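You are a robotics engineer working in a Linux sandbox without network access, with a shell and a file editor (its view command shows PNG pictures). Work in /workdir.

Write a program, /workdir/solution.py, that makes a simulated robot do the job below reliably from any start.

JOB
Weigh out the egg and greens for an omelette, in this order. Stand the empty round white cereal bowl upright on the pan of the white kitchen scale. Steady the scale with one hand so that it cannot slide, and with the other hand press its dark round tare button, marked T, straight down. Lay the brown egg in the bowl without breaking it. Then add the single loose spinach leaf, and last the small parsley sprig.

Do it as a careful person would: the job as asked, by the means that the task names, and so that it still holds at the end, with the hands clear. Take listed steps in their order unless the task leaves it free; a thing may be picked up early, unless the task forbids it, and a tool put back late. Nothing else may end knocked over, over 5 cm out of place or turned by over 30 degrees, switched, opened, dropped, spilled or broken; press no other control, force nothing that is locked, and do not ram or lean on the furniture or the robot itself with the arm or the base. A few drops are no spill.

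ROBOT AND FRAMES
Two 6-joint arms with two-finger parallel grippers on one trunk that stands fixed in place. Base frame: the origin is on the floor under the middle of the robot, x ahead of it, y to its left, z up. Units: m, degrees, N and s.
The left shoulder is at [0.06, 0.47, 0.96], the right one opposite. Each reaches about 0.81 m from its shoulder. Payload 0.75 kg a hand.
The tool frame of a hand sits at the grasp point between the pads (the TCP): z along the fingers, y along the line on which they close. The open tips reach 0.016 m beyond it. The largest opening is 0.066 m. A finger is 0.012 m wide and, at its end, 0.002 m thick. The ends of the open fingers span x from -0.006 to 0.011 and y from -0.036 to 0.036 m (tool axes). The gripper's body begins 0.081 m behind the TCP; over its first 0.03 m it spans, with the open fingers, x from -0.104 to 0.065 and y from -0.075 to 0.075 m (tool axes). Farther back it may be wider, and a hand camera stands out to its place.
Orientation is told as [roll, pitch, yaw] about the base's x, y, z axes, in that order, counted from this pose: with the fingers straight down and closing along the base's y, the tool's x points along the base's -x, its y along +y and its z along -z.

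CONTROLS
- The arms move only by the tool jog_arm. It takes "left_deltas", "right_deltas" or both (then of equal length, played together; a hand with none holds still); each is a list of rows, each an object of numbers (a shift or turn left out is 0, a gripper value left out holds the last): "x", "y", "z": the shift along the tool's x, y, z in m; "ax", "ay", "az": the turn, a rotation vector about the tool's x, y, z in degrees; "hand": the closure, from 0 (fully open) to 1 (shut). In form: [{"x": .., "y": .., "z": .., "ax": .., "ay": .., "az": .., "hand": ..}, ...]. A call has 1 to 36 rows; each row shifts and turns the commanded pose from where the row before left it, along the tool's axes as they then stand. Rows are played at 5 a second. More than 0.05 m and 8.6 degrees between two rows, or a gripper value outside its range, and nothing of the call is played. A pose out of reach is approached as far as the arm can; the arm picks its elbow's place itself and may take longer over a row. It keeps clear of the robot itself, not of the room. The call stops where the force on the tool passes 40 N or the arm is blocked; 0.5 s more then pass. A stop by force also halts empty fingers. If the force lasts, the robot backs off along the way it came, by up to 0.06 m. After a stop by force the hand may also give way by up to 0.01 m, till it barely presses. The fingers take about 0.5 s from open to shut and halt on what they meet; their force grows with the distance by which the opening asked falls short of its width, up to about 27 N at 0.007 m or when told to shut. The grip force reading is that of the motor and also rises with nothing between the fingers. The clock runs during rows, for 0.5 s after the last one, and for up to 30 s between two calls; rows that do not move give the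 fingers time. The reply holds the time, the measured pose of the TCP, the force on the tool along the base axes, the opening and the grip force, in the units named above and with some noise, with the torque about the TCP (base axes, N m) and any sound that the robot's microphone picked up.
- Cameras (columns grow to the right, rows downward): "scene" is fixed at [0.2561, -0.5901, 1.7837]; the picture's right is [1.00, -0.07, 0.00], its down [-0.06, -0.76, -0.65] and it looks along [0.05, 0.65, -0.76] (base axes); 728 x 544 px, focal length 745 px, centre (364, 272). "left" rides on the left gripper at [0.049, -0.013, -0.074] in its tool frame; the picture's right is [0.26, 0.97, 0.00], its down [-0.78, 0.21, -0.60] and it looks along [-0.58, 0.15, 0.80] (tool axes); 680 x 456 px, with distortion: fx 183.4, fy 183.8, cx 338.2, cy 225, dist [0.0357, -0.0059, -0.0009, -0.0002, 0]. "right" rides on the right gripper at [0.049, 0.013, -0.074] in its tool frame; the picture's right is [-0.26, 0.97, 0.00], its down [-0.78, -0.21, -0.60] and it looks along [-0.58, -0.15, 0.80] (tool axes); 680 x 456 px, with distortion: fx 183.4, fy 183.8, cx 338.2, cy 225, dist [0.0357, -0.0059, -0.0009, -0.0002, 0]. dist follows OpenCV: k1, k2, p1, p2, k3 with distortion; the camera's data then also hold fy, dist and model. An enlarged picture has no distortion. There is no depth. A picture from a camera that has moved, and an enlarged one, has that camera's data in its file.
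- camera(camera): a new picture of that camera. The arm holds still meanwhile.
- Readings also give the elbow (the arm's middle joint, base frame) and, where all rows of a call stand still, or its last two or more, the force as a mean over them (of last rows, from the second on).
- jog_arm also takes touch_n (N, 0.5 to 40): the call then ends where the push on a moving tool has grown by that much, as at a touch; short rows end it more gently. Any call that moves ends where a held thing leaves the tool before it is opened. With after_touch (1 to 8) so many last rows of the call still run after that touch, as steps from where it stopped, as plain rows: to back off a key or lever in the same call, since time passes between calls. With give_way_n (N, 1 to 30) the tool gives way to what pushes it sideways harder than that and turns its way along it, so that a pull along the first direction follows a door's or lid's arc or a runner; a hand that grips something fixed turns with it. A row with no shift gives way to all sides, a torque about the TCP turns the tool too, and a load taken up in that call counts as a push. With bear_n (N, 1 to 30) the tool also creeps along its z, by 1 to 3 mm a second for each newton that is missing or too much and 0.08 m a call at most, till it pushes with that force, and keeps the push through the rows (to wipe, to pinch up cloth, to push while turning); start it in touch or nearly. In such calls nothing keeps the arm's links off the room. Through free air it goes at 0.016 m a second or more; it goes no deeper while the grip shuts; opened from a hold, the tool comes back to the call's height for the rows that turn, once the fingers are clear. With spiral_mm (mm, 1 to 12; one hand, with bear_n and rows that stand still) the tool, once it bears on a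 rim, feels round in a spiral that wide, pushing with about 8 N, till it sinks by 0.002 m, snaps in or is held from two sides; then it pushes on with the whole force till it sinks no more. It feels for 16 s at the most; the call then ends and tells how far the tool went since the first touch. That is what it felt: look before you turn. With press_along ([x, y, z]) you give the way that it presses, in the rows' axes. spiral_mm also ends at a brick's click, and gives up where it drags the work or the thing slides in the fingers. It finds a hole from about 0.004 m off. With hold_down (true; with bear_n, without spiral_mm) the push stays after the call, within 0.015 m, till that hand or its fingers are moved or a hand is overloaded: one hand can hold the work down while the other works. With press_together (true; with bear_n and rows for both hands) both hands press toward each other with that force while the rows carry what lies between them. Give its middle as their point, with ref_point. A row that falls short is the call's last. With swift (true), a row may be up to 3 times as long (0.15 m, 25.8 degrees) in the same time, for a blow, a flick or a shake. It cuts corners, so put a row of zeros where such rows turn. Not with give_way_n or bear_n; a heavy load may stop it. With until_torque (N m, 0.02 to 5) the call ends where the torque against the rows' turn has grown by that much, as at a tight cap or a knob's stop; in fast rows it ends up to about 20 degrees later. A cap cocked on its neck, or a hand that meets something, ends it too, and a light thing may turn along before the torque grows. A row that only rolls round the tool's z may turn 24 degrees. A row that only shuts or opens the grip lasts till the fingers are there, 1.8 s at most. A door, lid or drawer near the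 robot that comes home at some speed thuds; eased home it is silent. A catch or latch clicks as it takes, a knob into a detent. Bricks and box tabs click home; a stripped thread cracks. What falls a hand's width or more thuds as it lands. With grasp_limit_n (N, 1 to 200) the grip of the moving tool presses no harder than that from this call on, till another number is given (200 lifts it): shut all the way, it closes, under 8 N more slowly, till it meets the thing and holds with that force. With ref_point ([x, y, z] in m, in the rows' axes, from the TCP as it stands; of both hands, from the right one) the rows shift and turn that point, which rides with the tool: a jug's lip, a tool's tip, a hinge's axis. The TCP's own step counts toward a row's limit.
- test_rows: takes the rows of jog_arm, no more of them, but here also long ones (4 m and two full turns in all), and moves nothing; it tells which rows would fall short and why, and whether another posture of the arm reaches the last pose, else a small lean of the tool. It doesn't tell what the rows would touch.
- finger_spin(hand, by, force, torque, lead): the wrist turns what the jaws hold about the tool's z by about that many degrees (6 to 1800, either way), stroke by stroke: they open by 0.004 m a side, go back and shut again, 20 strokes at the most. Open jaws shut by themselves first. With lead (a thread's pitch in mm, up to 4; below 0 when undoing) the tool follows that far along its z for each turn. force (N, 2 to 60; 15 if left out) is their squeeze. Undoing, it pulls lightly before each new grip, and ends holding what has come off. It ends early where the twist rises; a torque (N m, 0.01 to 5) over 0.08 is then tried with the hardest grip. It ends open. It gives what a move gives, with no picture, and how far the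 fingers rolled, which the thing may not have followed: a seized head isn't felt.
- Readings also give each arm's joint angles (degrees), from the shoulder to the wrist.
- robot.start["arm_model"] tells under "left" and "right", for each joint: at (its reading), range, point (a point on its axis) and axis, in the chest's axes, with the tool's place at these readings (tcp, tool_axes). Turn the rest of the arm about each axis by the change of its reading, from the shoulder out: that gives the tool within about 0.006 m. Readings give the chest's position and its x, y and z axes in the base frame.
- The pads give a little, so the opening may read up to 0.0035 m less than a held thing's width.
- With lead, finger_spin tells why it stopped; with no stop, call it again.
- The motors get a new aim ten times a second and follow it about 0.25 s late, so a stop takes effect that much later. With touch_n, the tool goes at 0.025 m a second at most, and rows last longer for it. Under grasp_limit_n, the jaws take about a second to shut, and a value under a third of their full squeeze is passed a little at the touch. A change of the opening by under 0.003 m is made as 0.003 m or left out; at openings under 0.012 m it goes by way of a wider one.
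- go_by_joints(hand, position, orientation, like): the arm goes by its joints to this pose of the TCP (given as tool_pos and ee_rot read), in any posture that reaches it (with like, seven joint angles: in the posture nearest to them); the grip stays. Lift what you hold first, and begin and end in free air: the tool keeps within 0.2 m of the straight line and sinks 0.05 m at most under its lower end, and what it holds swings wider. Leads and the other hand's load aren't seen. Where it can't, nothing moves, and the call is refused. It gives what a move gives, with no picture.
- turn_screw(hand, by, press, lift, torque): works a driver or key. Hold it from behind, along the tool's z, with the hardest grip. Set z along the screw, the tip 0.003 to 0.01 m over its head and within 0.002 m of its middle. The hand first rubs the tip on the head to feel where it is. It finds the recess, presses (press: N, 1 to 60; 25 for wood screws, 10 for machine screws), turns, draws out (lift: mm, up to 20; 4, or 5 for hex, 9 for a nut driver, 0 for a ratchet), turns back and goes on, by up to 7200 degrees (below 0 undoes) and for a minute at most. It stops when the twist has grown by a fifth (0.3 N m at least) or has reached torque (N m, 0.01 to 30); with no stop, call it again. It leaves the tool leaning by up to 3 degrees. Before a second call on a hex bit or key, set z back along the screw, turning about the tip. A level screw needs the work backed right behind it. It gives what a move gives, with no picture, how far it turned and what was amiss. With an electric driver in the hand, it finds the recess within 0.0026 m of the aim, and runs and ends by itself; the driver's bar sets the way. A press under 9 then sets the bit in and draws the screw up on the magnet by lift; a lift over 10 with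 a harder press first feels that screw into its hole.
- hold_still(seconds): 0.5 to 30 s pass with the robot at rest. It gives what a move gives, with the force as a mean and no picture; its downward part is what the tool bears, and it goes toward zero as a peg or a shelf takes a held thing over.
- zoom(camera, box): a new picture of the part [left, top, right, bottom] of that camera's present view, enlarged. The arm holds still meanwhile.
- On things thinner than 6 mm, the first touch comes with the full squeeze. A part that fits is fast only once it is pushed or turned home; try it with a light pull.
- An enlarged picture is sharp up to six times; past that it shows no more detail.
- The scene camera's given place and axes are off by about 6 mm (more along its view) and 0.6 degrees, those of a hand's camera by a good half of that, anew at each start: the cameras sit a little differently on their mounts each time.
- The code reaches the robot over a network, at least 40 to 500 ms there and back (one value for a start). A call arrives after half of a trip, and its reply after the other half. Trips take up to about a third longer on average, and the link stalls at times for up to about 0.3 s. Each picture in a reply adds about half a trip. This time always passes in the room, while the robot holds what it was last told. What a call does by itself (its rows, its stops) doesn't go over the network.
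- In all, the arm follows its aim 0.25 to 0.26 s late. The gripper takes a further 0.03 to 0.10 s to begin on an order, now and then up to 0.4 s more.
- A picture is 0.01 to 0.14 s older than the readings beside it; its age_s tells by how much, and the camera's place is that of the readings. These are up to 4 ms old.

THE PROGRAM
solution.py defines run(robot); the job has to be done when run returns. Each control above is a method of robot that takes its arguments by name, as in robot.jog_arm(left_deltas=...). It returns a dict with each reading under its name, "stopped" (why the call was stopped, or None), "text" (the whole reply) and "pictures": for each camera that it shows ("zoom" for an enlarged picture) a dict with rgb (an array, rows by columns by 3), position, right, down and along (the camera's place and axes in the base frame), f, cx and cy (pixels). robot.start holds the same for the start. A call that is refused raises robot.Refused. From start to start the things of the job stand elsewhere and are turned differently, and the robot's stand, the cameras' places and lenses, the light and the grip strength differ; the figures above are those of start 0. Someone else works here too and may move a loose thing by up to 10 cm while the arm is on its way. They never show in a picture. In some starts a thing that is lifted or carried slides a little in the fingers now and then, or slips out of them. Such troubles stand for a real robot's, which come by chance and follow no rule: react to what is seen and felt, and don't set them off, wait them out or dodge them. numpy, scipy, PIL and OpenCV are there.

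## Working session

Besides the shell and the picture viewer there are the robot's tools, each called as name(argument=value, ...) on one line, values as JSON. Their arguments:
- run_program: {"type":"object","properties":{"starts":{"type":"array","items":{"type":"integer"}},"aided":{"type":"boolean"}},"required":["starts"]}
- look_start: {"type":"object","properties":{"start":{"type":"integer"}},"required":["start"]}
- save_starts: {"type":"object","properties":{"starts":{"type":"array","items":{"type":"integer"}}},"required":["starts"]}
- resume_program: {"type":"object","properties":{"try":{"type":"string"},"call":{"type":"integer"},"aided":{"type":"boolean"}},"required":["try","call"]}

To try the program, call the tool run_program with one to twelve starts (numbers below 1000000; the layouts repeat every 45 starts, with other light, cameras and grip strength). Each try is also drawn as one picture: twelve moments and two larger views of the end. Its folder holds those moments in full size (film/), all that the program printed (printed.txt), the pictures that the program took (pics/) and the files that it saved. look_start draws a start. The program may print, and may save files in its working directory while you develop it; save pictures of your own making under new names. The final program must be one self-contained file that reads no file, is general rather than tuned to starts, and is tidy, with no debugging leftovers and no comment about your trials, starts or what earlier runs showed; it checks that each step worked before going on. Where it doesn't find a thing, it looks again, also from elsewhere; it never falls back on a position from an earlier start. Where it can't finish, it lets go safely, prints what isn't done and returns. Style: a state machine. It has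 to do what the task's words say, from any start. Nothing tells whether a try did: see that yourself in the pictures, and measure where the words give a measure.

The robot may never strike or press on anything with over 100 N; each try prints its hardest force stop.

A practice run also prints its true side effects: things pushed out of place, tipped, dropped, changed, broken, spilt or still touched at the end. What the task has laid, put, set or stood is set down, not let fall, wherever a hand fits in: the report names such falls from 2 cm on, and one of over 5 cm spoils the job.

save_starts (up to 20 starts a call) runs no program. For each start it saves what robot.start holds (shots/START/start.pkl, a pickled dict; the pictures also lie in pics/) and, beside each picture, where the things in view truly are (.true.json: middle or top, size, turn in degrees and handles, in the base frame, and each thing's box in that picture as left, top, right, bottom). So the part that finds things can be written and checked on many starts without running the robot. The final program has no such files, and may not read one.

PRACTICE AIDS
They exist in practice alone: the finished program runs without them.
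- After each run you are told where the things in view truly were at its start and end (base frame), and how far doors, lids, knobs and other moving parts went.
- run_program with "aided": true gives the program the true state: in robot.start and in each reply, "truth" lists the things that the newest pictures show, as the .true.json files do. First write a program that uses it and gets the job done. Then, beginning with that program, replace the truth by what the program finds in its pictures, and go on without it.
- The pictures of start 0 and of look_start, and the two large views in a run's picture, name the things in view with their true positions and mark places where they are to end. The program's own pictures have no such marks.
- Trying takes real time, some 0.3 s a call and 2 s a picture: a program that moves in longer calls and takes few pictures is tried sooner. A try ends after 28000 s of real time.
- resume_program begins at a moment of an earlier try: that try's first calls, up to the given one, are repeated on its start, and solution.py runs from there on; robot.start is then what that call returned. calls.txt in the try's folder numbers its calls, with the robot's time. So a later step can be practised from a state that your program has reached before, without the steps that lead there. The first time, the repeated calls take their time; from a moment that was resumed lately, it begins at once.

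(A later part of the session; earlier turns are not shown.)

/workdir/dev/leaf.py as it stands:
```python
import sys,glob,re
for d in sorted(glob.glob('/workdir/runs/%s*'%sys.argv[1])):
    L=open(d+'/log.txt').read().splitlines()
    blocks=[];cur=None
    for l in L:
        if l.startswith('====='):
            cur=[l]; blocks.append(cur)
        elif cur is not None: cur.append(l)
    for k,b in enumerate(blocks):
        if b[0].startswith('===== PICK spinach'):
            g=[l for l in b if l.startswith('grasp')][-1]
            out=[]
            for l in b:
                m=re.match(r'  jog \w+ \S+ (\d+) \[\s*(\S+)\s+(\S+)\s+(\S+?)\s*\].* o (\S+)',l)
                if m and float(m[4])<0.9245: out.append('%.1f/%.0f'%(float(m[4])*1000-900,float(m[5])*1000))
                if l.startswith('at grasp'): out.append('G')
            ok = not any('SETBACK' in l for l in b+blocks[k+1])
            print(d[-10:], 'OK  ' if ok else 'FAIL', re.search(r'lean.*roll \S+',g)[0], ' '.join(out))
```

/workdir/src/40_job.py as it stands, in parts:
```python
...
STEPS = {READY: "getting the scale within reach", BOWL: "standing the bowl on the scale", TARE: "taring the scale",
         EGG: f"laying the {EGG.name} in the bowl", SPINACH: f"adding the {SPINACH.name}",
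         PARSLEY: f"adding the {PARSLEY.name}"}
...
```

```bash
cd /workdir; python3 dev/leaf.py 049; grep -n "=====\|grasp\|goal\|SETBACK\|food" runs/049_start193/log.txt | sed -n '30,140p' | cut -c1-220
```

```text
9_start103 OK   lean 8 L 0.484 roll -3 23.3/63 20.0/63 17.3/63 17.3/63 17.2/63 G 17.4/63 17.4/40 17.4/40 17.4/40 17.4/40 17.5/40 17.6/40 17.7/40
49_start13 OK   lean 8 L 0.467 roll -14 24.2/63 19.4/63 18.6/63 18.6/63 G 18.7/63 18.6/40 18.5/40 18.6/40 18.7/40 18.7/40 18.8/40 19.0/40 19.4/40
9_start148 OK   lean 0 L 0.494 roll -2 21.6/66 19.2/66 15.8/66 15.8/66 15.7/66 G 15.9/66 16.0/40 16.0/40 16.1/40 16.1/40 16.2/40
9_start193 FAIL lean 0 L 0.494 roll -1 21.8/63 18.3/63 17.1/63 17.0/63 G 17.1/63 17.1/40 17.2/40 17.2/40 17.4/40 18.1/40
9_start193 FAIL lean 0 L 0.495 roll 1 23.7/63 20.0/63 17.2/63 17.1/63 17.1/63 G 17.2/63 17.1/55 17.1/55 17.1/42 17.2/40 17.3/40 17.3/40 17.5/40 17.7/40
9_start193 FAIL lean 2 L 0.496 roll 1 23.7/63 21.2/63 17.8/63 17.8/63 17.7/63 17.5/63 G 17.7/63 18.4/40
9_start193 FAIL lean 2 L 0.495 roll -5 21.4/63 17.9/63 17.9/63 17.8/63 G 17.9/63 17.5/40 17.5/40 18.3/39 18.3/39 18.3/39 18.3/39 17.9/40 17.9/39 18.0/39 18.3/39
9_start193 FAIL lean 0 L 0.496 roll -1 20.4/63 18.4/63 17.1/63 17.0/63 17.0/63 G 17.2/63 17.3/41 17.5/41
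9_start193 FAIL lean 0 L 0.497 roll -8 22.2/63 17.6/63 17.1/63 17.2/63 G 17.3/63 17.1/40 17.1/40 17.5/40 17.5/40 17.5/40 17.6/40 17.3/40 17.3/40 17.5/40 17.8/40
173:food egg (array([ 0.3012, -0.2093]), 69, np.float64(0.056), np.float64(0.042), True, 0.9)
183:at grasp [-0.4758 -1.1388 -0.33  ]
188:===== PLACE egg
189:goal right cost 2.5 lean 18 L 0.569 roll 3 at [ 0.4914 -0.0513  0.9503] open 0.048 934
208:===== LOOK egg
214:food egg (array([ 0.4927, -0.05  ]), 46, np.float64(0.058), np.float64(0.042), True, np.float64(0.926))
215:===== NEXT egg
216:===== LOOK spinach leaf
221:food spinach leaf (array([ 0.3207, -0.0887]), 72, np.float64(0.054), np.float64(0.041), True, 0.9)
222:===== PICK spinach leaf
223:grasp right cost 8.1 lean 0 L 0.494 roll -3 at [ 0.3236 -0.0824  0.917 ] open 0.063 0.04122933976448436
227:food spinach leaf (array([ 0.3201, -0.0887]), 71, np.float64(0.057), np.float64(0.04), True, 0.9)
228:grasp right cost 0.4 lean 0 L 0.494 roll -1 at [ 0.3232 -0.0824  0.917 ] open 0.063 0.041012734033637664
232:food spinach leaf (array([ 0.3199, -0.0886]), 70, np.float64(0.057), np.float64(0.04), True, 0.9)
244:at grasp [-1.1168 -1.5032 -0.0413]
252:SETBACK the right arm was stopped in row 4 (right hand): the held thing left the tool
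253:===== RECOVER spinach leaf
260:===== NEXT spinach leaf
261:===== LOOK spinach leaf
266:food spinach leaf (array([ 0.3206, -0.0874]), 69, np.float64(0.054), np.float64(0.041), True, 0.9)
267:===== PICK spinach leaf
268:grasp right cost 8.0 lean 0 L 0.495 roll 0 at [ 0.3239 -0.0813  0.917 ] open 0.063 0.041035458215916934
272:food spinach leaf (array([ 0.3204, -0.0873]), 68, np.float64(0.057), np.float64(0.041), True, 0.9)
273:grasp right cost 0.4 lean 0 L 0.495 roll 1 at [ 0.3237 -0.0812  0.917 ] open 0.063 0.04089564108176648
277:food spinach leaf (array([ 0.3197, -0.0872]), 68, np.float64(0.057), np.float64(0.04), True, 0.9)
290:at grasp [0.1156 0.7058 0.0665]
301:SETBACK the right arm was stopped in row 4 (right hand): the held thing left the tool
302:===== RECOVER spinach leaf
309:===== NEXT spinach leaf
310:===== LOOK spinach leaf
315:food spinach leaf (array([ 0.3193, -0.0858]), 68, np.float64(0.055), np.float64(0.041), True, 0.9)
316:===== PICK spinach leaf
317:grasp right cost 7.7 lean 2 L 0.496 roll 0 at [ 0.323  -0.0799  0.9178] open 0.063 0.0411599060333035
321:food spinach leaf (array([ 0.3187, -0.086 ]), 68, np.float64(0.056), np.float64(0.041), True, 0.9)
322:grasp right cost 0.4 lean 2 L 0.496 roll 1 at [ 0.3226 -0.0803  0.9178] open 0.063 0.04101898139946411
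326:food spinach leaf (array([ 0.3184, -0.086 ]), 67, np.float64(0.057), np.float64(0.04), True, 0.9)
340:at grasp [ 0.8521  1.7559 -0.3485]
344:SETBACK the right arm was stopped in row 4 (right hand): the held thing left the tool
345:===== RECOVER spinach leaf
352:===== NEXT spinach leaf
353:===== LOOK spinach leaf
358:food spinach leaf (array([ 0.3191, -0.0851]), 66, np.float64(0.055), np.float64(0.041), True, 0.9)
359:===== PICK spinach leaf
360:grasp right cost 7.4 lean 2 L 0.496 roll -6 at [ 0.3214 -0.0785  0.9178] open 0.062 0.04019941399889983
364:food spinach leaf (array([ 0.3183, -0.0852]), 66, np.float64(0.057), np.float64(0.04), True, 0.9)
365:grasp right cost 0.0 lean 2 L 0.495 roll -5 at [ 0.3207 -0.0786  0.9178] open 0.062 0.04001155886543921
369:food spinach leaf (array([ 0.3179, -0.0852]), 65, np.float64(0.057), np.float64(0.04), True, 0.9)
382:at grasp [ 0.5411 -0.668  -0.0354]
395:SETBACK the right arm was stopped in row 4 (right hand): the held thing left the tool
396:===== RECOVER spinach leaf
403:===== NEXT spinach leaf
404:===== LOOK spinach leaf
409:food spinach leaf (array([ 0.3188, -0.085 ]), 71, np.float64(0.055), np.float64(0.041), True, 0.9)
410:===== PICK spinach leaf
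411:grasp right cost 8.0 lean 0 L 0.496 roll -1 at [ 0.3218 -0.0787  0.917 ] open 0.063 0.04108984509492118
415:food spinach leaf (array([ 0.3183, -0.0851]), 70, np.float64(0.057), np.float64(0.04), True, 0.9)
416:grasp right cost 0.4 lean 0 L 0.496 roll -1 at [ 0.3214 -0.0789  0.917 ] open 0.063 0.04087784497828933
420:food spinach leaf (array([ 0.3177, -0.085 ]), 70, np.float64(0.057), np.float64(0.04), True, 0.9)
434:at grasp [ 0.4216  2.4778 -0.0498]
439:SETBACK the right arm was stopped in row 4 (right hand): the held thing left the tool
440:===== RECOVER spinach leaf
447:===== NEXT spinach leaf
448:===== LOOK spinach leaf
453:food spinach leaf (array([ 0.3182, -0.0836]), 69, np.float64(0.055), np.float64(0.041), True, 0.9)
454:===== PICK spinach leaf
455:grasp right cost 7.7 lean 0 L 0.497 roll 0 at [ 0.3213 -0.0774  0.917 ] open 0.063 0.041139218487639136
459:food spinach leaf (array([ 0.3172, -0.0835]), 68, np.float64(0.057), np.float64(0.04), True, 0.9)
460:grasp right cost 0.2 lean 0 L 0.497 roll -8 at [ 0.3196 -0.0769  0.917 ] open 0.062 0.03990609683566809
464:food spinach leaf (array([ 0.3167, -0.0836]), 69, np.float64(0.057), np.float64(0.04), True, 0.9)
476:at grasp [-1.3941 -0.8164  0.2405]
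490:===== PLACE spinach leaf
491:goal right cost 7.6 lean 18 L 0.548 roll 4 at [ 0.4703 -0.0726  0.973 ] open 0.050 1305
493:SETBACK the right arm was stopped in row 11 (right hand): the held thing left the tool
494:===== RECOVER spinach leaf
499:===== NEXT spinach leaf
500:===== LOOK spinach leaf
506:food spinach leaf (array([ 0.3758, -0.0915]), 77, np.float64(0.059), np.float64(0.029), False, 0.9)
507:===== PICK spinach leaf
508:grasp none inf
509:SETBACK no arm reaches both it and its place
510:===== RECOVER spinach leaf
511:===== NEXT spinach leaf
512:===== LOOK spinach leaf
517:food spinach leaf (array([ 0.3755, -0.0905]), 77, np.float64(0.059), np.float64(0.031), False, 0.9)
518:===== PICK spinach leaf
519:grasp none inf
520:SETBACK no arm reaches both it and its place
521:===== RECOVER spinach leaf
522:===== NEXT spinach leaf
523:===== LOOK spinach leaf
528:food spinach leaf (array([ 0.3752, -0.0908]), 75, np.float64(0.059), np.float64(0.031), False, 0.9)
529:===== PICK spinach leaf
530:grasp none inf
531:SETBACK no arm reaches both it and its place
532:===== RECOVER spinach leaf
533:===== NEXT spinach leaf
534:===== LOOK spinach leaf
539:food spinach leaf (array([ 0.3752, -0.0906]), 77, np.float64(0.059), np.float64(0.031), False, 0.9)
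540:===== PICK spinach leaf
541:grasp none inf
542:SETBACK no arm reaches both it and its place
543:===== RECOVER spinach leaf
544:===== NEXT spinach leaf
545:===== LOOK spinach leaf
550:food spinach leaf (array([ 0.3756, -0.0903]), 76, np.float64(0.059), np.float64(0.031), False, 0.9)
551:===== PICK spinach leaf
552:grasp none inf
553:SETBACK no arm reaches both it and its place
554:===== RECOVER spinach leaf
555:===== NEXT spinach leaf
556:===== LOOK spinach leafTraceback (most recent call last):
  File "/workdir/dev/leaf.py", line 18, in <module>
    print(d[-10:], 'OK  ' if ok else 'FAIL', re.search(r'lean.*roll \S+',g)[0], ' '.join(out))
                                             ~~~~~~~~~~~~~~~~~~~~~~~~~~~~~~^^^
TypeError: 'NoneType' object is not subscriptable
```

View /workdir/runs/049_start193/film.png

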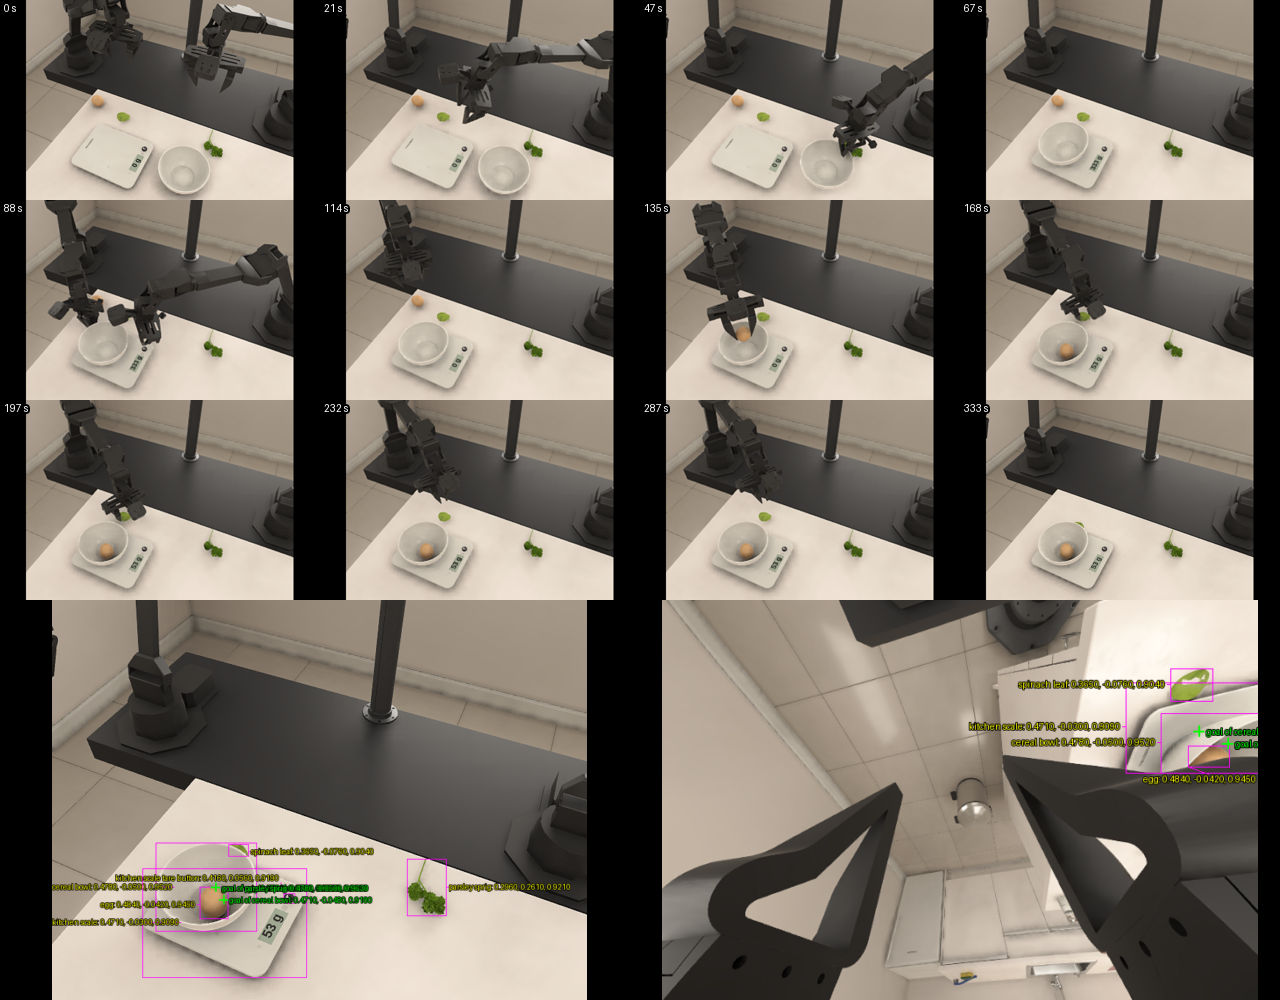

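```bash
cd /workdir; sed -n '244,260p;476,506p' runs/049_start193/log.txt | cut -c1-260; cat src/05_dev.py; cat dev/e12.py
```

```text
at grasp [-1.1168 -1.5032 -0.0413]
  jog right 162.4000 1 [ 0.3222 -0.084   0.9171] L 0.496 F 8 2.4000 o 0.0631   | [0.318, -0.077, 0.904] tilt 10
  jog right 165.3000 1 [ 0.3221 -0.0839  0.9171] L 0.496 F 6 5.9000 o 0.0400   | [0.316, -0.076, 0.904] tilt 11
  jog right 166.0000 1 [ 0.3222 -0.0838  0.9172] L 0.496 F 8 5.6000 o 0.0404   | [0.316, -0.076, 0.904] tilt 11
  jog right 166.8000 1 [ 0.3222 -0.0837  0.9172] L 0.496 F 2 1.3000 o 0.0404   | [0.317, -0.076, 0.904] tilt 11
  jog right 167.6000 1 [ 0.3221 -0.084   0.9174] L 0.496 F 6 -0.9000 o 0.0404   | [0.316, -0.076, 0.904] tilt 11
  jog right 168.4000 1 [ 0.3229 -0.0835  0.9181] L 0.496 F 11 3.5000 o 0.0400   | [0.317, -0.076, 0.904] tilt 11
  jog right 170.2000 6 [ 0.3229 -0.082   0.94  ] L 0.496 F 2 1.9000 o 0.0232  STOP stopped in row 4 (right hand): the held thing left the tool; the commanded pose is now the measured one | [0.318, -0.076, 0.904] tilt 10
SETBACK the right arm was stopped in row 4 (right hand): the held thing left the tool
===== RECOVER spinach leaf
  jog right 171.5000 3 [ 0.3231 -0.0817  0.9583] L 0.496 F 10 -2.6000 o 0.0000   | [0.318, -0.076, 0.904] tilt 10
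     miss [-0.06 -0.16 -0.1   0.15  0.12 -0.11] drag [0.12 1.24 0.4  0.16 0.17 0.13] [ 0. -1.  0.  0.  0.  0.]
  jog right 172.2000 1 [ 0.3233 -0.0817  0.9585] L 0.495 F 8 -4.7000 o 0.0000   | [0.318, -0.076, 0.904] tilt 10
  jog right 173.4000 2 [ 0.3234 -0.0819  0.9591] L 0.496 F 8 -5.4000 o 0.0199   | [0.318, -0.076, 0.904] tilt 10
  jog right 175.2000 6 [ 0.3224 -0.0843  1.011 ] L 0.496 F 16 1.9000 o 0.0199   | [0.318, -0.076, 0.904] tilt 10
     miss [-0.04  0.05  0.09  0.24 -0.06 -0.15] drag [0.12 1.24 0.4  0.16 0.17 0.13] [ 0. -1.  0.  0.  0.  0.]
===== NEXT spinach leaf
at grasp [-1.3941 -0.8164  0.2405]
  jog right 300.7000 1 [ 0.3182 -0.0777  0.9173] L 0.498 F 11 7.7000 o 0.0628   | [0.315, -0.072, 0.904] tilt 10
  jog right 303.1000 1 [ 0.3193 -0.0784  0.9171] L 0.498 F 10 7.0000 o 0.0400   | [0.314, -0.072, 0.904] tilt 10
  jog right 303.9000 1 [ 0.3192 -0.0784  0.9171] L 0.498 F 3 1.1000 o 0.0399   | [0.314, -0.072, 0.904] tilt 10
  jog right 304.6000 1 [ 0.3185 -0.0793  0.9175] L 0.498 F 5 1.2000 o 0.0398   | [0.313, -0.073, 0.904] tilt 9
  jog right 305.4000 1 [ 0.3185 -0.079   0.9175] L 0.498 F 1 -0.8000 o 0.0398   | [0.313, -0.073, 0.904] tilt 10
  jog right 306.2000 1 [ 0.3184 -0.0789  0.9175] L 0.498 F 8 1.5000 o 0.0398   | [0.313, -0.073, 0.904] tilt 10
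  jog right 307.0000 1 [ 0.3184 -0.0789  0.9176] L 0.498 F 3 -2.5000 o 0.0398   | [0.313, -0.073, 0.904] tilt 10
  jog right 307.8000 1 [ 0.3184 -0.0787  0.9173] L 0.498 F 19 2.5000 o 0.0398   | [0.313, -0.072, 0.904] tilt 10
  jog right 308.5000 1 [ 0.3185 -0.0786  0.9173] L 0.498 F 8 -4.3000 o 0.0398   | [0.313, -0.072, 0.904] tilt 10
  jog right 309.3000 1 [ 0.3185 -0.0787  0.9175] L 0.498 F 13 -3.0000 o 0.0398   | [0.313, -0.072, 0.904] tilt 10
  jog right 310.1000 1 [ 0.3182 -0.0792  0.9178] L 0.498 F 9 -6.4000 o 0.0398   | [0.312, -0.073, 0.904] tilt 10
  jog right 311.9000 6 [ 0.3182 -0.0783  0.9521] L 0.498 F 13 -2.9000 o 0.0398   | [0.313, -0.071, 0.938] tilt 13
     miss [-0.05 -0.05 -0.07 -0.01 -0.21 -0.09] drag [0.09 1.17 0.46 0.13 0.13 0.1 ] [-1.  -1.   1.   0.7 -1.  -0.1]
===== PLACE spinach leaf
goal right cost 7.6 lean 18 L 0.548 roll 4 at [ 0.4703 -0.0726  0.973 ] open 0.050 1305
  jog right 315.9000 13 [ 0.4373 -0.0737  1.0584] L 0.542 F 2 1.0000 o 0.0206  STOP stopped in row 11 (right hand): the held thing left the tool; the commanded pose is now the measured one | [0.365, -0.076, 0.904] tilt 173 MOVED spinach leaf [0.313, -0.071, 0.
SETBACK the right arm was stopped in row 11 (right hand): the held thing left the tool
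===== RECOVER spinach leaf
  jog right 317.0000 3 [ 0.4357 -0.0756  1.0749] L 0.542 F 12 -0.4000 o 0.0000   | [0.365, -0.076, 0.904] tilt 173
     miss [-0.01 -0.4   0.02  0.05  0.19 -0.01] drag [0.09 1.17 0.46 0.13 0.13 0.1 ] [ 0. -1.  0.  0.  0.  0.]
  jog right 317.8000 1 [ 0.4357 -0.0757  1.0751] L 0.542 F 14 -0.8000 o 0.0000   | [0.365, -0.076, 0.904] tilt 173
  jog right 319.0000 2 [ 0.4349 -0.0752  1.0754] L 0.542 F 16 2.1000 o 0.0199   | [0.365, -0.076, 0.904] tilt 173
===== NEXT spinach leaf
===== LOOK spinach leaf
  jog right 320.3000 3 [ 0.4232 -0.0914  1.0722] L 0.563 F 26 -11.3000 o 0.0660   | [0.365, -0.076, 0.904] tilt 173
     miss [ 0.07  0.13 -0.29  0.27  0.25 -0.06] drag [0.09 1.21 0.46 0.13 0.13 0.1 ] [ 1.  1. -1. -1.  1.  1.]
  look right v038
scale (Scale(xy=array([ 0.4762, -0.0401]), angle=np.float64(1.5672696991662929)), np.float32(0.4044849))
bowl [(np.float64(0.9159785679408482), array([ 0.4822, -0.0599,  0.918 ]))]
food spinach leaf (array([ 0.3758, -0.0915]), 77, np.float64(0.059), np.float64(0.029), False, 0.9)
import pickle as _pickle
np.set_printoptions(suppress=True, linewidth=220, precision=4)
_LOG = []
TRACE_FILE = "log.txt"
def trace(*items):
    def show(v):
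        if isinstance(v, (float, np.floating)): return "%.4f" % v
        return str(v)
    line = " ".join(show(v) for v in items)
    if TRACE_FILE is None: print(line)
    elif TRACE_FILE:
        with open(TRACE_FILE, "a") as f: f.write(line + "\n")


_COUNT = [0]
def dev_keep(view):
    _COUNT[0] += 1
    name = "v%03d" % _COUNT[0]
    if TRACE_FILE:
        cv2.imwrite(name + ".jpg", view.rgb[..., ::-1], [cv2.IMWRITE_JPEG_QUALITY, 95])
        _pickle.dump({k: v for k, v in vars(view).items() if k != "rgb"}, open(name + ".pkl", "wb"))
    return name
_WATCH = [None]
_LAST = {}
def dev_note(arm, reply):
    out = ""
    for t in reply.get("truth", []):
        if t["name"] not in ("cereal bowl", "kitchen scale", "egg", "spinach leaf", "parsley sprig"): continue
        c = np.array(t.get("centre", [0, 0, 0]))
        if t["name"] == _WATCH[0]:
            out = "| %s tilt %s" % (t["centre"], t["tilt"]) + (" yaw %s" % t["yaw"] if t["name"] == "kitchen scale" else "") + out
        if t["name"] not in _LAST: _LAST[t["name"]] = c
        if norm(c - _LAST[t["name"]]) > 0.004:
            if t["name"] != _WATCH[0] or norm(arm.pose.point - c) > 0.11:
                out += " MOVED %s %s->%s" % (t["name"], _LAST[t["name"]].tolist(), c.tolist())
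            _LAST[t["name"]] = c
    other = "left" if arm.side == "right" else "right"
    if reply[other + "_tool_pos"][2] < 0.96: out += " other z %.4f Fz %.1f" % (reply[other + "_tool_pos"][2], reply[other + "_wrist_force"][2])
    return out
def dev_watch(name):
    _WATCH[0] = name
    return name
def dev_say(c):
    if c.arm is None: return "none %.1f" % c.cost
    z = c.pose.axes[:, 2]; q = np.degrees(c.arm.joints_for(c.pose))
    return "%s cost %.1f lean %.0f L %.3f roll %.0f at %s open %.3f %s" % (c.arm.side, c.cost, np.degrees(np.arccos(min(1, -z[2]))), norm(c.pose.point - HAND * z - c.arm.shoulder), q[5], c.pose.point, c.opening, "RELAY" if isinstance(c.detail, Sighting) else c.detail if not isinstance(c.detail, Choice) else "")
EXP = [(0, tilt, 0, 2.5) for tilt in (0, 1, -1, 2, -2)] + [(lean, tilt, off, 2.5) for lean in (7.5, -7.5) for off in (0, 5, -5) for tilt in (0, 1)] + [(lean, 0, off, 2.5) for lean in (15, -15) for off in (0, 4, -4)] + [(0, 0, 6, 2.5), (0, 0, -6, 2.5)]
import random
random.shuffle(EXP)
def run(robot):
    job = Job(robot); job.survey(); job.calibrate()
    food = job.step = SPINACH; dev_watch(food.name)
    job.look()
    def truth():
        r = [t for t in robot.hold_still(seconds=0.5)["truth"] if t["name"] == food.name]
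        return r[0] if r else dict(centre=[0, 0, 0], tilt=-1, yaw=0)
    first = True
    for lean, tilt, off, force in EXP:
       stage = 0
       try:
        grasp = cheapest(map(job.plan_grasp, job.arms)); arm = grasp.arm
        def leaned(grasp):
            seen = job.foods[food]
            facing = seen.angle + np.pi * (heading(seen.angle) @ heading(bearing(-grasp.pose.axes[:2, 0])) < 0)
            out = heading(facing)
            s = np.sign(((seen.outline - seen.xy) @ out).max() + ((seen.outline - seen.xy) @ out).min())
            axes = rot_z(facing) @ rot_x(np.radians(s * tilt)) @ rot_y(-np.radians(s * lean)) @ FINGERS_DOWN
            point = at(seen.xy + s * off / 1000 * out, COUNTER) - axes @ lowest_tip(axes) - 0.006 * at(axes[:, 2], 0.0)
            point[2] += 0.001 + 0.03 * abs(np.radians(tilt))
            return Pose(point, axes), out
        pose, out = leaned(grasp)
        job.bring(arm, arm.over(pose, HOVER), FULL_OPENING)
        place = job.where(food); job.spot(arm.look(place, 0.09, place[2]), food, around(place, 0.09))
        grasp = job.plan_grasp(arm); t0 = truth(); pose, out = leaned(grasp); seen = job.foods[food]
        if first: trace("TRUTH", t0); first = False
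        arm.glide(arm.over(pose, 0.045), opening=grasp.opening)
        arm.descend(pose, (0.032, 0.021, 0.010))
        arm.lower(pose.point[2] - 0.025, 0.006); z0 = arm.pose.point[2]; err = (arm.pose.point - pose.point) * 1000
        aerr = np.degrees(turn_of(pose.axes.T @ arm.pose.axes))
        stalk = ((seen.outline - seen.xy) @ out).max() + ((seen.outline - seen.xy) @ out).min()
        arm.scrape_shut(force)
        o = arm.opening; z1 = arm.pose.point[2]; ts = [truth()]; aerr2 = np.degrees(turn_of(pose.axes.T @ arm.pose.axes))
        try:
            arm.rise(0.02, 0.008); ts.append(truth()); stage = 1
            if ts[-1]["centre"][2] - t0["centre"][2] < 0.006: raise Setback("not lifted")
            stage = 9
        except Setback: pass
        trace("RESULT", lean, tilt, off, force, "OK  " if stage == 9 else "FAIL", stage, "along %.1f" % (err[:2] @ out), "z0 %.1f up %.1f" % (z0 * 1000 - 900, (z1 - z0) * 1000), "aerr", aerr.round(1), aerr2.round(1), "open %.1f" % (o * 1000), "tilts", [t["tilt"] for t in ts], "yaw", t0["yaw"], "facing %.0f" % np.degrees(bearing(out)), "stalk %.0f" % (stalk * 1000))
        if stage == 9: arm.lower(z0 + 0.002, 0.005)
        arm.set_opening(0.06); arm.rise(0.06)
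       except Setback as e:
        trace("RESULT", lean, tilt, off, force, "FAIL", e); arm.set_opening(0.06); arm.rise(0.06)
       if stage < 9: job.look()
    job.send_home(*job.arms)
```

```bash
cd /workdir; for d in runs/0[3-4]*; do n=$(grep -c "left the tool\|slipped" $d/printed.txt 2>/dev/null); if [ "$n" != "0" ] && [ -n "$n" ]; then s=${d##*start}; echo "$d layout $((s%45)) : $(grep -h "left the tool\|slipped" $d/printed.txt | sed -e 's/While //; s/: the .* arm was stopped in / /; s/ (.*//; s/adding the //; s/: it slipped.*/ slip/' | sort | uniq -c | tr '\n' ';' | tr -s ' ')"; fi; done
```

```text
runs/030_start69 layout 24 :  1 parsley sprig row 5;
runs/031_start89 layout 44 :  1 spinach leaf row 17;
runs/032_start102 layout 12 :  1 standing the bowl on the scale row 1;
runs/032_start134 layout 44 :  1 parsley sprig row 28;
runs/033_start102 layout 12 :  1 spinach leaf slip;
runs/039_start130 layout 40 :  1 parsley sprig row 14;
runs/040_start202 layout 22 :  1 spinach leaf row 4;
runs/040_start204 layout 24 :  1 parsley sprig row 35;
runs/043_start237 layout 12 :  1 parsley sprig row 5; 1 spinach leaf row 17; 2 spinach leaf row 3;
runs/043_start238 layout 13 :  1 spinach leaf row 1; 8 spinach leaf row 4; 1 spinach leaf row 5;
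runs/043_start245 layout 20 :  1 parsley sprig row 31;
runs/044_start238 layout 13 :  3 spinach leaf row 4; 1 spinach leaf row 5;
runs/048_start13 layout 13 :  1 spinach leaf row 3; 3 spinach leaf row 4;
runs/048_start238 layout 13 :  1 spinach leaf row 4;
runs/048_start58 layout 13 :  1 parsley sprig row 31; 1 parsley sprig row 9;
runs/049_start13 layout 13 :  1 parsley sprig slip;
runs/049_start193 layout 13 :  1 spinach leaf row 11; 5 spinach leaf row 4;
runs/049_start238 layout 13 :  1 parsley sprig row 4;
```

```bash
cd /workdir; ls -d runs/04[4-7]*; cat dev/e13.py | head -5; for d in runs/046* runs/047*; do echo $d; grep RESULT $d/log.txt | sort -k2,2g -k3,3g -k4,4g | awk '{printf "%s/%s/%s:%s ", $2,$3,$4,$6}'; echo; grep TRUTH $d/log.txt | cut -c1-300; done
```

```text
runs/044_start237
runs/044_start238
runs/045_start202
runs/045_start237
runs/045_start238
runs/046_start224
runs/046_start226
runs/046_start230
runs/046_start233
runs/046_start236
runs/046_start241
runs/046_start243
runs/046_start246
runs/047_start225
runs/047_start228
runs/047_start234
runs/047_start237
runs/047_start239
runs/047_start240
runs/047_start242
runs/047_start247
EXP = [(0, 0, off, 2.5) for off in (3, 8, 11)] + [(0, tilt, 5, 2.5) for tilt in (2, -2, 3, -3)] + [(lean, 0, 8, 2.5) for lean in (7.5, -7.5, 15, -15)] + [(lean, 0, off, 2.5) for lean in (22.5, -22.5, 35, -35) for off in (0, 4, 8)]
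import random
random.shuffle(EXP)
def run(robot):
    job = Job(robot); job.survey(); job.calibrate()
runs/046_start224
-15/0/-4:OK -15/0/0:OK -15/0/4:OK -7.5000/0/-5:FAIL -7.5000/0/0:OK -7.5000/0/5:OK -7.5000/1/-5:FAIL -7.5000/1/0:OK -7.5000/1/5:OK 0/-2/0:OK 0/-1/0:OK 0/0/-6:FAIL 0/0/0:OK 0/0/6:OK 0/1/0:OK 0/2/0:OK 7.5000/0/-5:FAIL 7.5000/0/0:OK 7.5000/0/5:OK 7.5000/1/-5:OK 7.5000/1/0:OK 7.5000/1/5:OK 15/0/-4:FAIL 15/0/0:FAIL 15/0/4:OK 
TRUTH {'name': 'spinach leaf', 'centre': [0.317, -0.133, 0.904], 'size': [0.063, 0.042, 0.008], 'yaw': 113.0, 'tilt': 10, 'foot_top_z': [0.894, 0.913]}
runs/046_start226
-15/0/-4:OK -15/0/0:OK -15/0/4:OK -7.5000/0/-5:OK -7.5000/0/0:OK -7.5000/0/5:OK -7.5000/1/-5:OK -7.5000/1/0:OK -7.5000/1/5:OK 0/-2/0:OK 0/-1/0:OK 0/0/-6:OK 0/0/0:OK 0/0/6:OK 0/1/0:OK 0/2/0:OK 7.5000/0/-5:OK 7.5000/0/0:OK 7.5000/0/5:OK 7.5000/1/-5:OK 7.5000/1/0:FAIL 7.5000/1/5:OK 15/0/-4:OK 15/0/0:OK 15/0/4:OK 
TRUTH {'name': 'spinach leaf', 'centre': [0.291, -0.237, 0.904], 'size': [0.063, 0.042, 0.008], 'yaw': -170.0, 'tilt': 10, 'foot_top_z': [0.894, 0.913]}
runs/046_start230
-15/0/-4:OK -15/0/0:OK -15/0/4:OK -7.5000/0/-5:FAIL -7.5000/0/0:OK -7.5000/0/5:OK -7.5000/1/-5:OK -7.5000/1/0:OK -7.5000/1/5:OK 0/-2/0:OK 0/-1/0:OK 0/0/-6:OK 0/0/0:OK 0/0/6:OK 0/1/0:OK 0/2/0:OK 7.5000/0/-5:OK 7.5000/0/0:FAIL 7.5000/0/5:OK 7.5000/1/-5:OK 7.5000/1/0:OK 7.5000/1/5:OK 15/0/-4:FAIL 15/0/0:OK 15/0/4:OK 
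TRUTH {'name': 'spinach leaf', 'centre': [0.327, -0.252, 0.904], 'size': [0.063, 0.042, 0.008], 'yaw': 106.0, 'tilt': 10, 'foot_top_z': [0.894, 0.913]}
runs/046_start233
-15/0/-4:OK -15/0/0:OK -15/0/4:OK -7.5000/0/-5:FAIL -7.5000/0/0:FAIL -7.5000/0/5:OK -7.5000/1/-5:FAIL -7.5000/1/0:OK -7.5000/1/5:FAIL 0/-2/0:FAIL 0/-1/0:OK 0/0/-6:OK 0/0/0:OK 0/0/6:OK 0/1/0:OK 0/2/0:OK 7.5000/0/-5:OK 7.5000/0/0:OK 7.5000/0/5:OK 7.5000/1/-5:FAIL 7.5000/1/0:OK 7.5000/1/5:OK 15/0/-4:FAIL 15/0/0:FAIL 15/0/4:OK 
TRUTH {'name': 'spinach leaf', 'centre': [0.305, -0.309, 0.904], 'size': [0.063, 0.042, 0.008], 'yaw': -173.0, 'tilt': 10, 'foot_top_z': [0.894, 0.913]}
runs/046_start236
-15/0/-4:FAIL -15/0/0:OK -15/0/4:OK -7.5000/0/-5:FAIL -7.5000/0/0:OK -7.5000/0/5:OK -7.5000/1/-5:FAIL -7.5000/1/0:OK -7.5000/1/5:OK 0/-2/0:FAIL 0/-1/0:OK 0/0/-6:FAIL 0/0/0:OK 0/0/6:OK 0/1/0:OK 0/2/0:OK 7.5000/0/-5:FAIL 7.5000/0/0:FAIL 7.5000/0/5:OK 7.5000/1/-5:FAIL 7.5000/1/0:OK 7.5000/1/5:OK 15/0/-4:FAIL 15/0/0:FAIL 15/0/4:OK 
TRUTH {'name': 'spinach leaf', 'centre': [0.319, -0.173, 0.904], 'size': [0.063, 0.042, 0.008], 'yaw': -129.0, 'tilt': 10, 'foot_top_z': [0.894, 0.913]}
runs/046_start241
-15/0/-4:FAIL -15/0/0:OK -15/0/4:OK -7.5000/0/-5:FAIL -7.5000/0/0:OK -7.5000/0/5:OK -7.5000/1/-5:FAIL -7.5000/1/0:OK -7.5000/1/5:OK 0/-2/0:FAIL 0/-1/0:OK 0/0/-6:OK 0/0/0:OK 0/0/6:OK 0/1/0:OK 0/2/0:OK 7.5000/0/-5:FAIL 7.5000/0/0:OK 7.5000/0/5:OK 7.5000/1/-5:FAIL 7.5000/1/0:FAIL 7.5000/1/0:OK 7.5000/1/5:OK 15/0/-4:FAIL 15/0/0:FAIL 15/0/4:OK 
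TRUTH {'name': 'spinach leaf', 'centre': [0.331, -0.203, 0.904], 'size': [0.063, 0.042, 0.008], 'yaw': -81.0, 'tilt': 10, 'foot_top_z': [0.894, 0.913]}
runs/046_start243
-15/0/-4:OK -15/0/0:OK -15/0/4:OK -7.5000/0/-5:OK -7.5000/0/0:OK -7.5000/0/5:OK -7.5000/1/-5:FAIL -7.5000/1/0:OK -7.5000/1/5:OK 0/-2/0:FAIL 0/-1/0:OK 0/0/-6:FAIL 0/0/0:OK 0/0/6:OK 0/1/0:OK 0/2/0:OK 7.5000/0/-5:OK 7.5000/0/0:FAIL 7.5000/0/5:OK 7.5000/1/-5:OK 7.5000/1/0:OK 7.5000/1/5:OK 15/0/-4:FAIL 15/0/0:FAIL 15/0/4:OK 
TRUTH {'name': 'spinach leaf', 'centre': [0.29, -0.185, 0.904], 'size': [0.063, 0.042, 0.008], 'yaw': -166.0, 'tilt': 10, 'foot_top_z': [0.894, 0.913]}
runs/046_start246
-15/0/-4:OK -15/0/0:OK -15/0/4:OK -7.5000/0/-5:OK -7.5000/0/0:OK -7.5000/0/5:OK -7.5000/1/-5:FAIL -7.5000/1/0:OK -7.5000/1/5:OK 0/-2/0:OK 0/-1/0:OK 0/0/-6:OK 0/0/0:OK 0/0/6:OK 0/1/0:OK 0/2/0:OK 7.5000/0/-5:FAIL 7.5000/0/0:FAIL 7.5000/0/5:OK 7.5000/1/-5:FAIL 7.5000/1/0:FAIL 7.5000/1/5:OK 15/0/-4:FAIL 15/0/0:OK 15/0/4:OK 
TRUTH {'name': 'spinach leaf', 'centre': [0.373, -0.231, 0.904], 'size': [0.063, 0.042, 0.008], 'yaw': -57.0, 'tilt': 10, 'foot_top_z': [0.894, 0.913]}
runs/047_start225
-35/0/0:OK -35/0/4:OK -35/0/8:OK -22.5000/0/0:OK -22.5000/0/4:OK -22.5000/0/8:OK -15/0/8:OK -7.5000/0/8:OK 0/-3/5:FAIL 0/-2/5:OK 0/0/3:OK 0/0/8:OK 0/0/11:OK 0/2/5:OK 0/3/5:OK 7.5000/0/8:OK 15/0/8:OK 22.5000/0/0:FAIL 22.5000/0/4:OK 22.5000/0/8:OK 35/0/0:FAIL 35/0/4:OK 35/0/8:OK 
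TRUTH {'name': 'spinach leaf', 'centre': [0.332, -0.091, 0.904], 'size': [0.063, 0.042, 0.008], 'yaw': -164.0, 'tilt': 10, 'foot_top_z': [0.894, 0.913]}
runs/047_start228
-35/0/0:OK -35/0/4:SKIP -35/0/8:FAIL -22.5000/0/0:OK -22.5000/0/4:OK -22.5000/0/8:OK -15/0/8:FAIL -7.5000/0/8:OK 0/-3/5:FAIL 0/-2/5:OK 0/0/3:OK 0/0/8:FAIL 0/0/11:OK 0/2/5:OK 0/3/5:OK 7.5000/0/8:OK 15/0/8:OK 22.5000/0/0:FAIL 22.5000/0/4:OK 22.5000/0/8:OK 35/0/0:FAIL 35/0/4:FAIL 35/0/8:OK 
TRUTH {'name': 'spinach leaf', 'centre': [0.257, -0.143, 0.904], 'size': [0.063, 0.042, 0.008], 'yaw': 112.0, 'tilt': 10, 'foot_top_z': [0.894, 0.913]}
runs/047_start234
-35/0/0:SKIP -35/0/4:SKIP -35/0/8:SKIP -22.5000/0/0:SKIP -22.5000/0/4:SKIP -22.5000/0/8:SKIP -15/0/8:SKIP -7.5000/0/8:SKIP 0/-3/5:SKIP 0/-2/5:SKIP 0/0/3:OK 0/0/8:SKIP 0/0/11:SKIP 0/2/5:SKIP 0/3/5:SKIP 7.5000/0/8:SKIP 15/0/8:SKIP 22.5000/0/0:FAIL 22.5000/0/4:SKIP 22.5000/0/8:SKIP 35/0/0:SKIP 35/0/4:SKIP 35/0/8:SKIP 
TRUTH {'name': 'spinach leaf', 'centre': [0.479, -0.221, 0.904], 'size': [0.063, 0.042, 0.008], 'yaw': 105.0, 'tilt': 9, 'foot_top_z': [0.894, 0.913]}
runs/047_start237
-35/0/0:OK -35/0/4:OK -35/0/8:OK -22.5000/0/0:OK -22.5000/0/4:OK -22.5000/0/8:OK -15/0/8:OK -7.5000/0/8:OK 0/-3/5:FAIL 0/-2/5:OK 0/0/3:OK 0/0/8:OK 0/0/11:OK 0/2/5:OK 0/3/5:FAIL 7.5000/0/8:OK 15/0/8:OK 22.5000/0/0:FAIL 22.5000/0/4:OK 22.5000/0/8:OK 35/0/0:OK 35/0/4:OK 35/0/8:OK 
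TRUTH {'name': 'spinach leaf', 'centre': [0.361, -0.159, 0.904], 'size': [0.063, 0.042, 0.008], 'yaw': 55.0, 'tilt': 10, 'foot_top_z': [0.894, 0.913]}
runs/047_start239
-35/0/0:FAIL -35/0/4:FAIL -35/0/8:SKIP -22.5000/0/0:FAIL -22.5000/0/4:OK -22.5000/0/8:OK -15/0/8:OK -7.5000/0/8:OK 0/-3/5:FAIL 0/-2/5:FAIL 0/0/3:OK 0/0/8:FAIL 0/0/11:OK 0/2/5:FAIL 0/3/5:OK 7.5000/0/8:OK 15/0/8:OK 22.5000/0/0:OK 22.5000/0/4:SKIP 22.5000/0/8:OK 35/0/0:SKIP 35/0/4:SKIP 35/0/8:SKIP 
TRUTH {'name': 'spinach leaf', 'centre': [0.427, -0.144, 0.904], 'size': [0.063, 0.042, 0.008], 'yaw': 70.0, 'tilt': 9, 'foot_top_z': [0.894, 0.913]}
runs/047_start240
-35/0/0:OK -35/0/4:OK -35/0/8:OK -22.5000/0/0:OK -22.5000/0/4:OK -22.5000/0/8:OK -15/0/8:OK -7.5000/0/8:OK 0/-3/5:OK 0/-2/5:OK 0/0/3:OK 0/0/8:OK 0/0/11:OK 0/2/5:OK 0/3/5:FAIL 7.5000/0/8:OK 15/0/8:OK 22.5000/0/0:OK 22.5000/0/4:OK 22.5000/0/8:OK 35/0/0:SKIP 35/0/4:SKIP 35/0/8:SKIP 
TRUTH {'name': 'spinach leaf', 'centre': [0.313, -0.157, 0.904], 'size': [0.063, 0.042, 0.008], 'yaw': 14.0, 'tilt': 10, 'foot_top_z': [0.894, 0.913]}
runs/047_start242
-35/0/0:SKIP -35/0/4:SKIP -35/0/8:SKIP -22.5000/0/0:OK -22.5000/0/4:OK -22.5000/0/8:OK -15/0/8:FAIL -7.5000/0/8:OK 0/-3/5:OK 0/-2/5:FAIL 0/0/3:OK 0/0/8:OK 0/0/11:OK 0/2/5:OK 0/3/5:OK 7.5000/0/8:OK 15/0/8:OK 22.5000/0/0:OK 22.5000/0/4:OK 22.5000/0/8:OK 35/0/0:OK 35/0/4:OK 35/0/8:OK 
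TRUTH {'name': 'spinach leaf', 'centre': [0.419, -0.101, 0.904], 'size': [0.063, 0.042, 0.008], 'yaw': -65.0, 'tilt': 10, 'foot_top_z': [0.894, 0.913]}
runs/047_start247
-35/0/0:OK -35/0/4:OK -35/0/8:FAIL -22.5000/0/0:FAIL -22.5000/0/4:OK -22.5000/0/8:FAIL -15/0/8:OK -7.5000/0/8:OK 0/-3/5:FAIL 0/-2/5:FAIL 0/0/3:OK 0/0/8:OK 0/0/11:OK 0/2/5:OK 0/3/5:OK 7.5000/0/8:OK 15/0/8:OK 22.5000/0/0:FAIL 22.5000/0/4:OK 22.5000/0/8:OK 35/0/0:SKIP 35/0/4:SKIP 35/0/8:SKIP 
TRUTH {'name': 'spinach leaf', 'centre': [0.298, -0.116, 0.904], 'size': [0.063, 0.042, 0.008], 'yaw': 63.0, 'tilt': 10, 'foot_top_z': [0.894, 0.913]}
```

```bash
cd /workdir; ls runs/049_start193/ | head -80 | tr '\n' ' '; grep -n "look right" runs/049_start193/log.txt | sed -n '12,40p' | tr '\n' ' '
```

```text
calls.txt film film.png log.txt pics printed.txt solution.py v001.jpg v001.pkl v002.jpg v002.pkl v003.jpg v003.pkl v004.jpg v004.pkl v005.jpg v005.pkl v006.jpg v006.pkl v007.jpg v007.pkl v008.jpg v008.pkl v009.jpg v009.pkl v010.jpg v010.pkl v011.jpg v011.pkl v012.jpg v012.pkl v013.jpg v013.pkl v014.jpg v014.pkl v015.jpg v015.pkl v016.jpg v016.pkl v017.jpg v017.pkl v018.jpg v018.pkl v019.jpg v019.pkl v020.jpg v020.pkl v021.jpg v021.pkl v022.jpg v022.pkl v023.jpg v023.pkl v024.jpg v024.pkl v025.jpg v025.pkl v026.jpg v026.pkl v027.jpg v027.pkl v028.jpg v028.pkl v029.jpg v029.pkl v030.jpg v030.pkl v031.jpg v031.pkl v032.jpg v032.pkl v033.jpg v033.pkl v034.jpg v034.pkl v035.jpg v035.pkl v036.jpg v036.pkl v037.jpg 264:  look right v023 271:  look right v024 276:  look right v025 313:  look right v026 320:  look right v027 325:  look right v028 356:  look right v029 363:  look right v030 368:  look right v031 407:  look right v032 414:  look right v033 419:  look right v034 451:  look right v035 458:  look right v036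 463:  look right v037 503:  look right v038 515:  look right v039 526:  look right v040 537:  look right v041 548:  look right v042 559:  look right v043 
```

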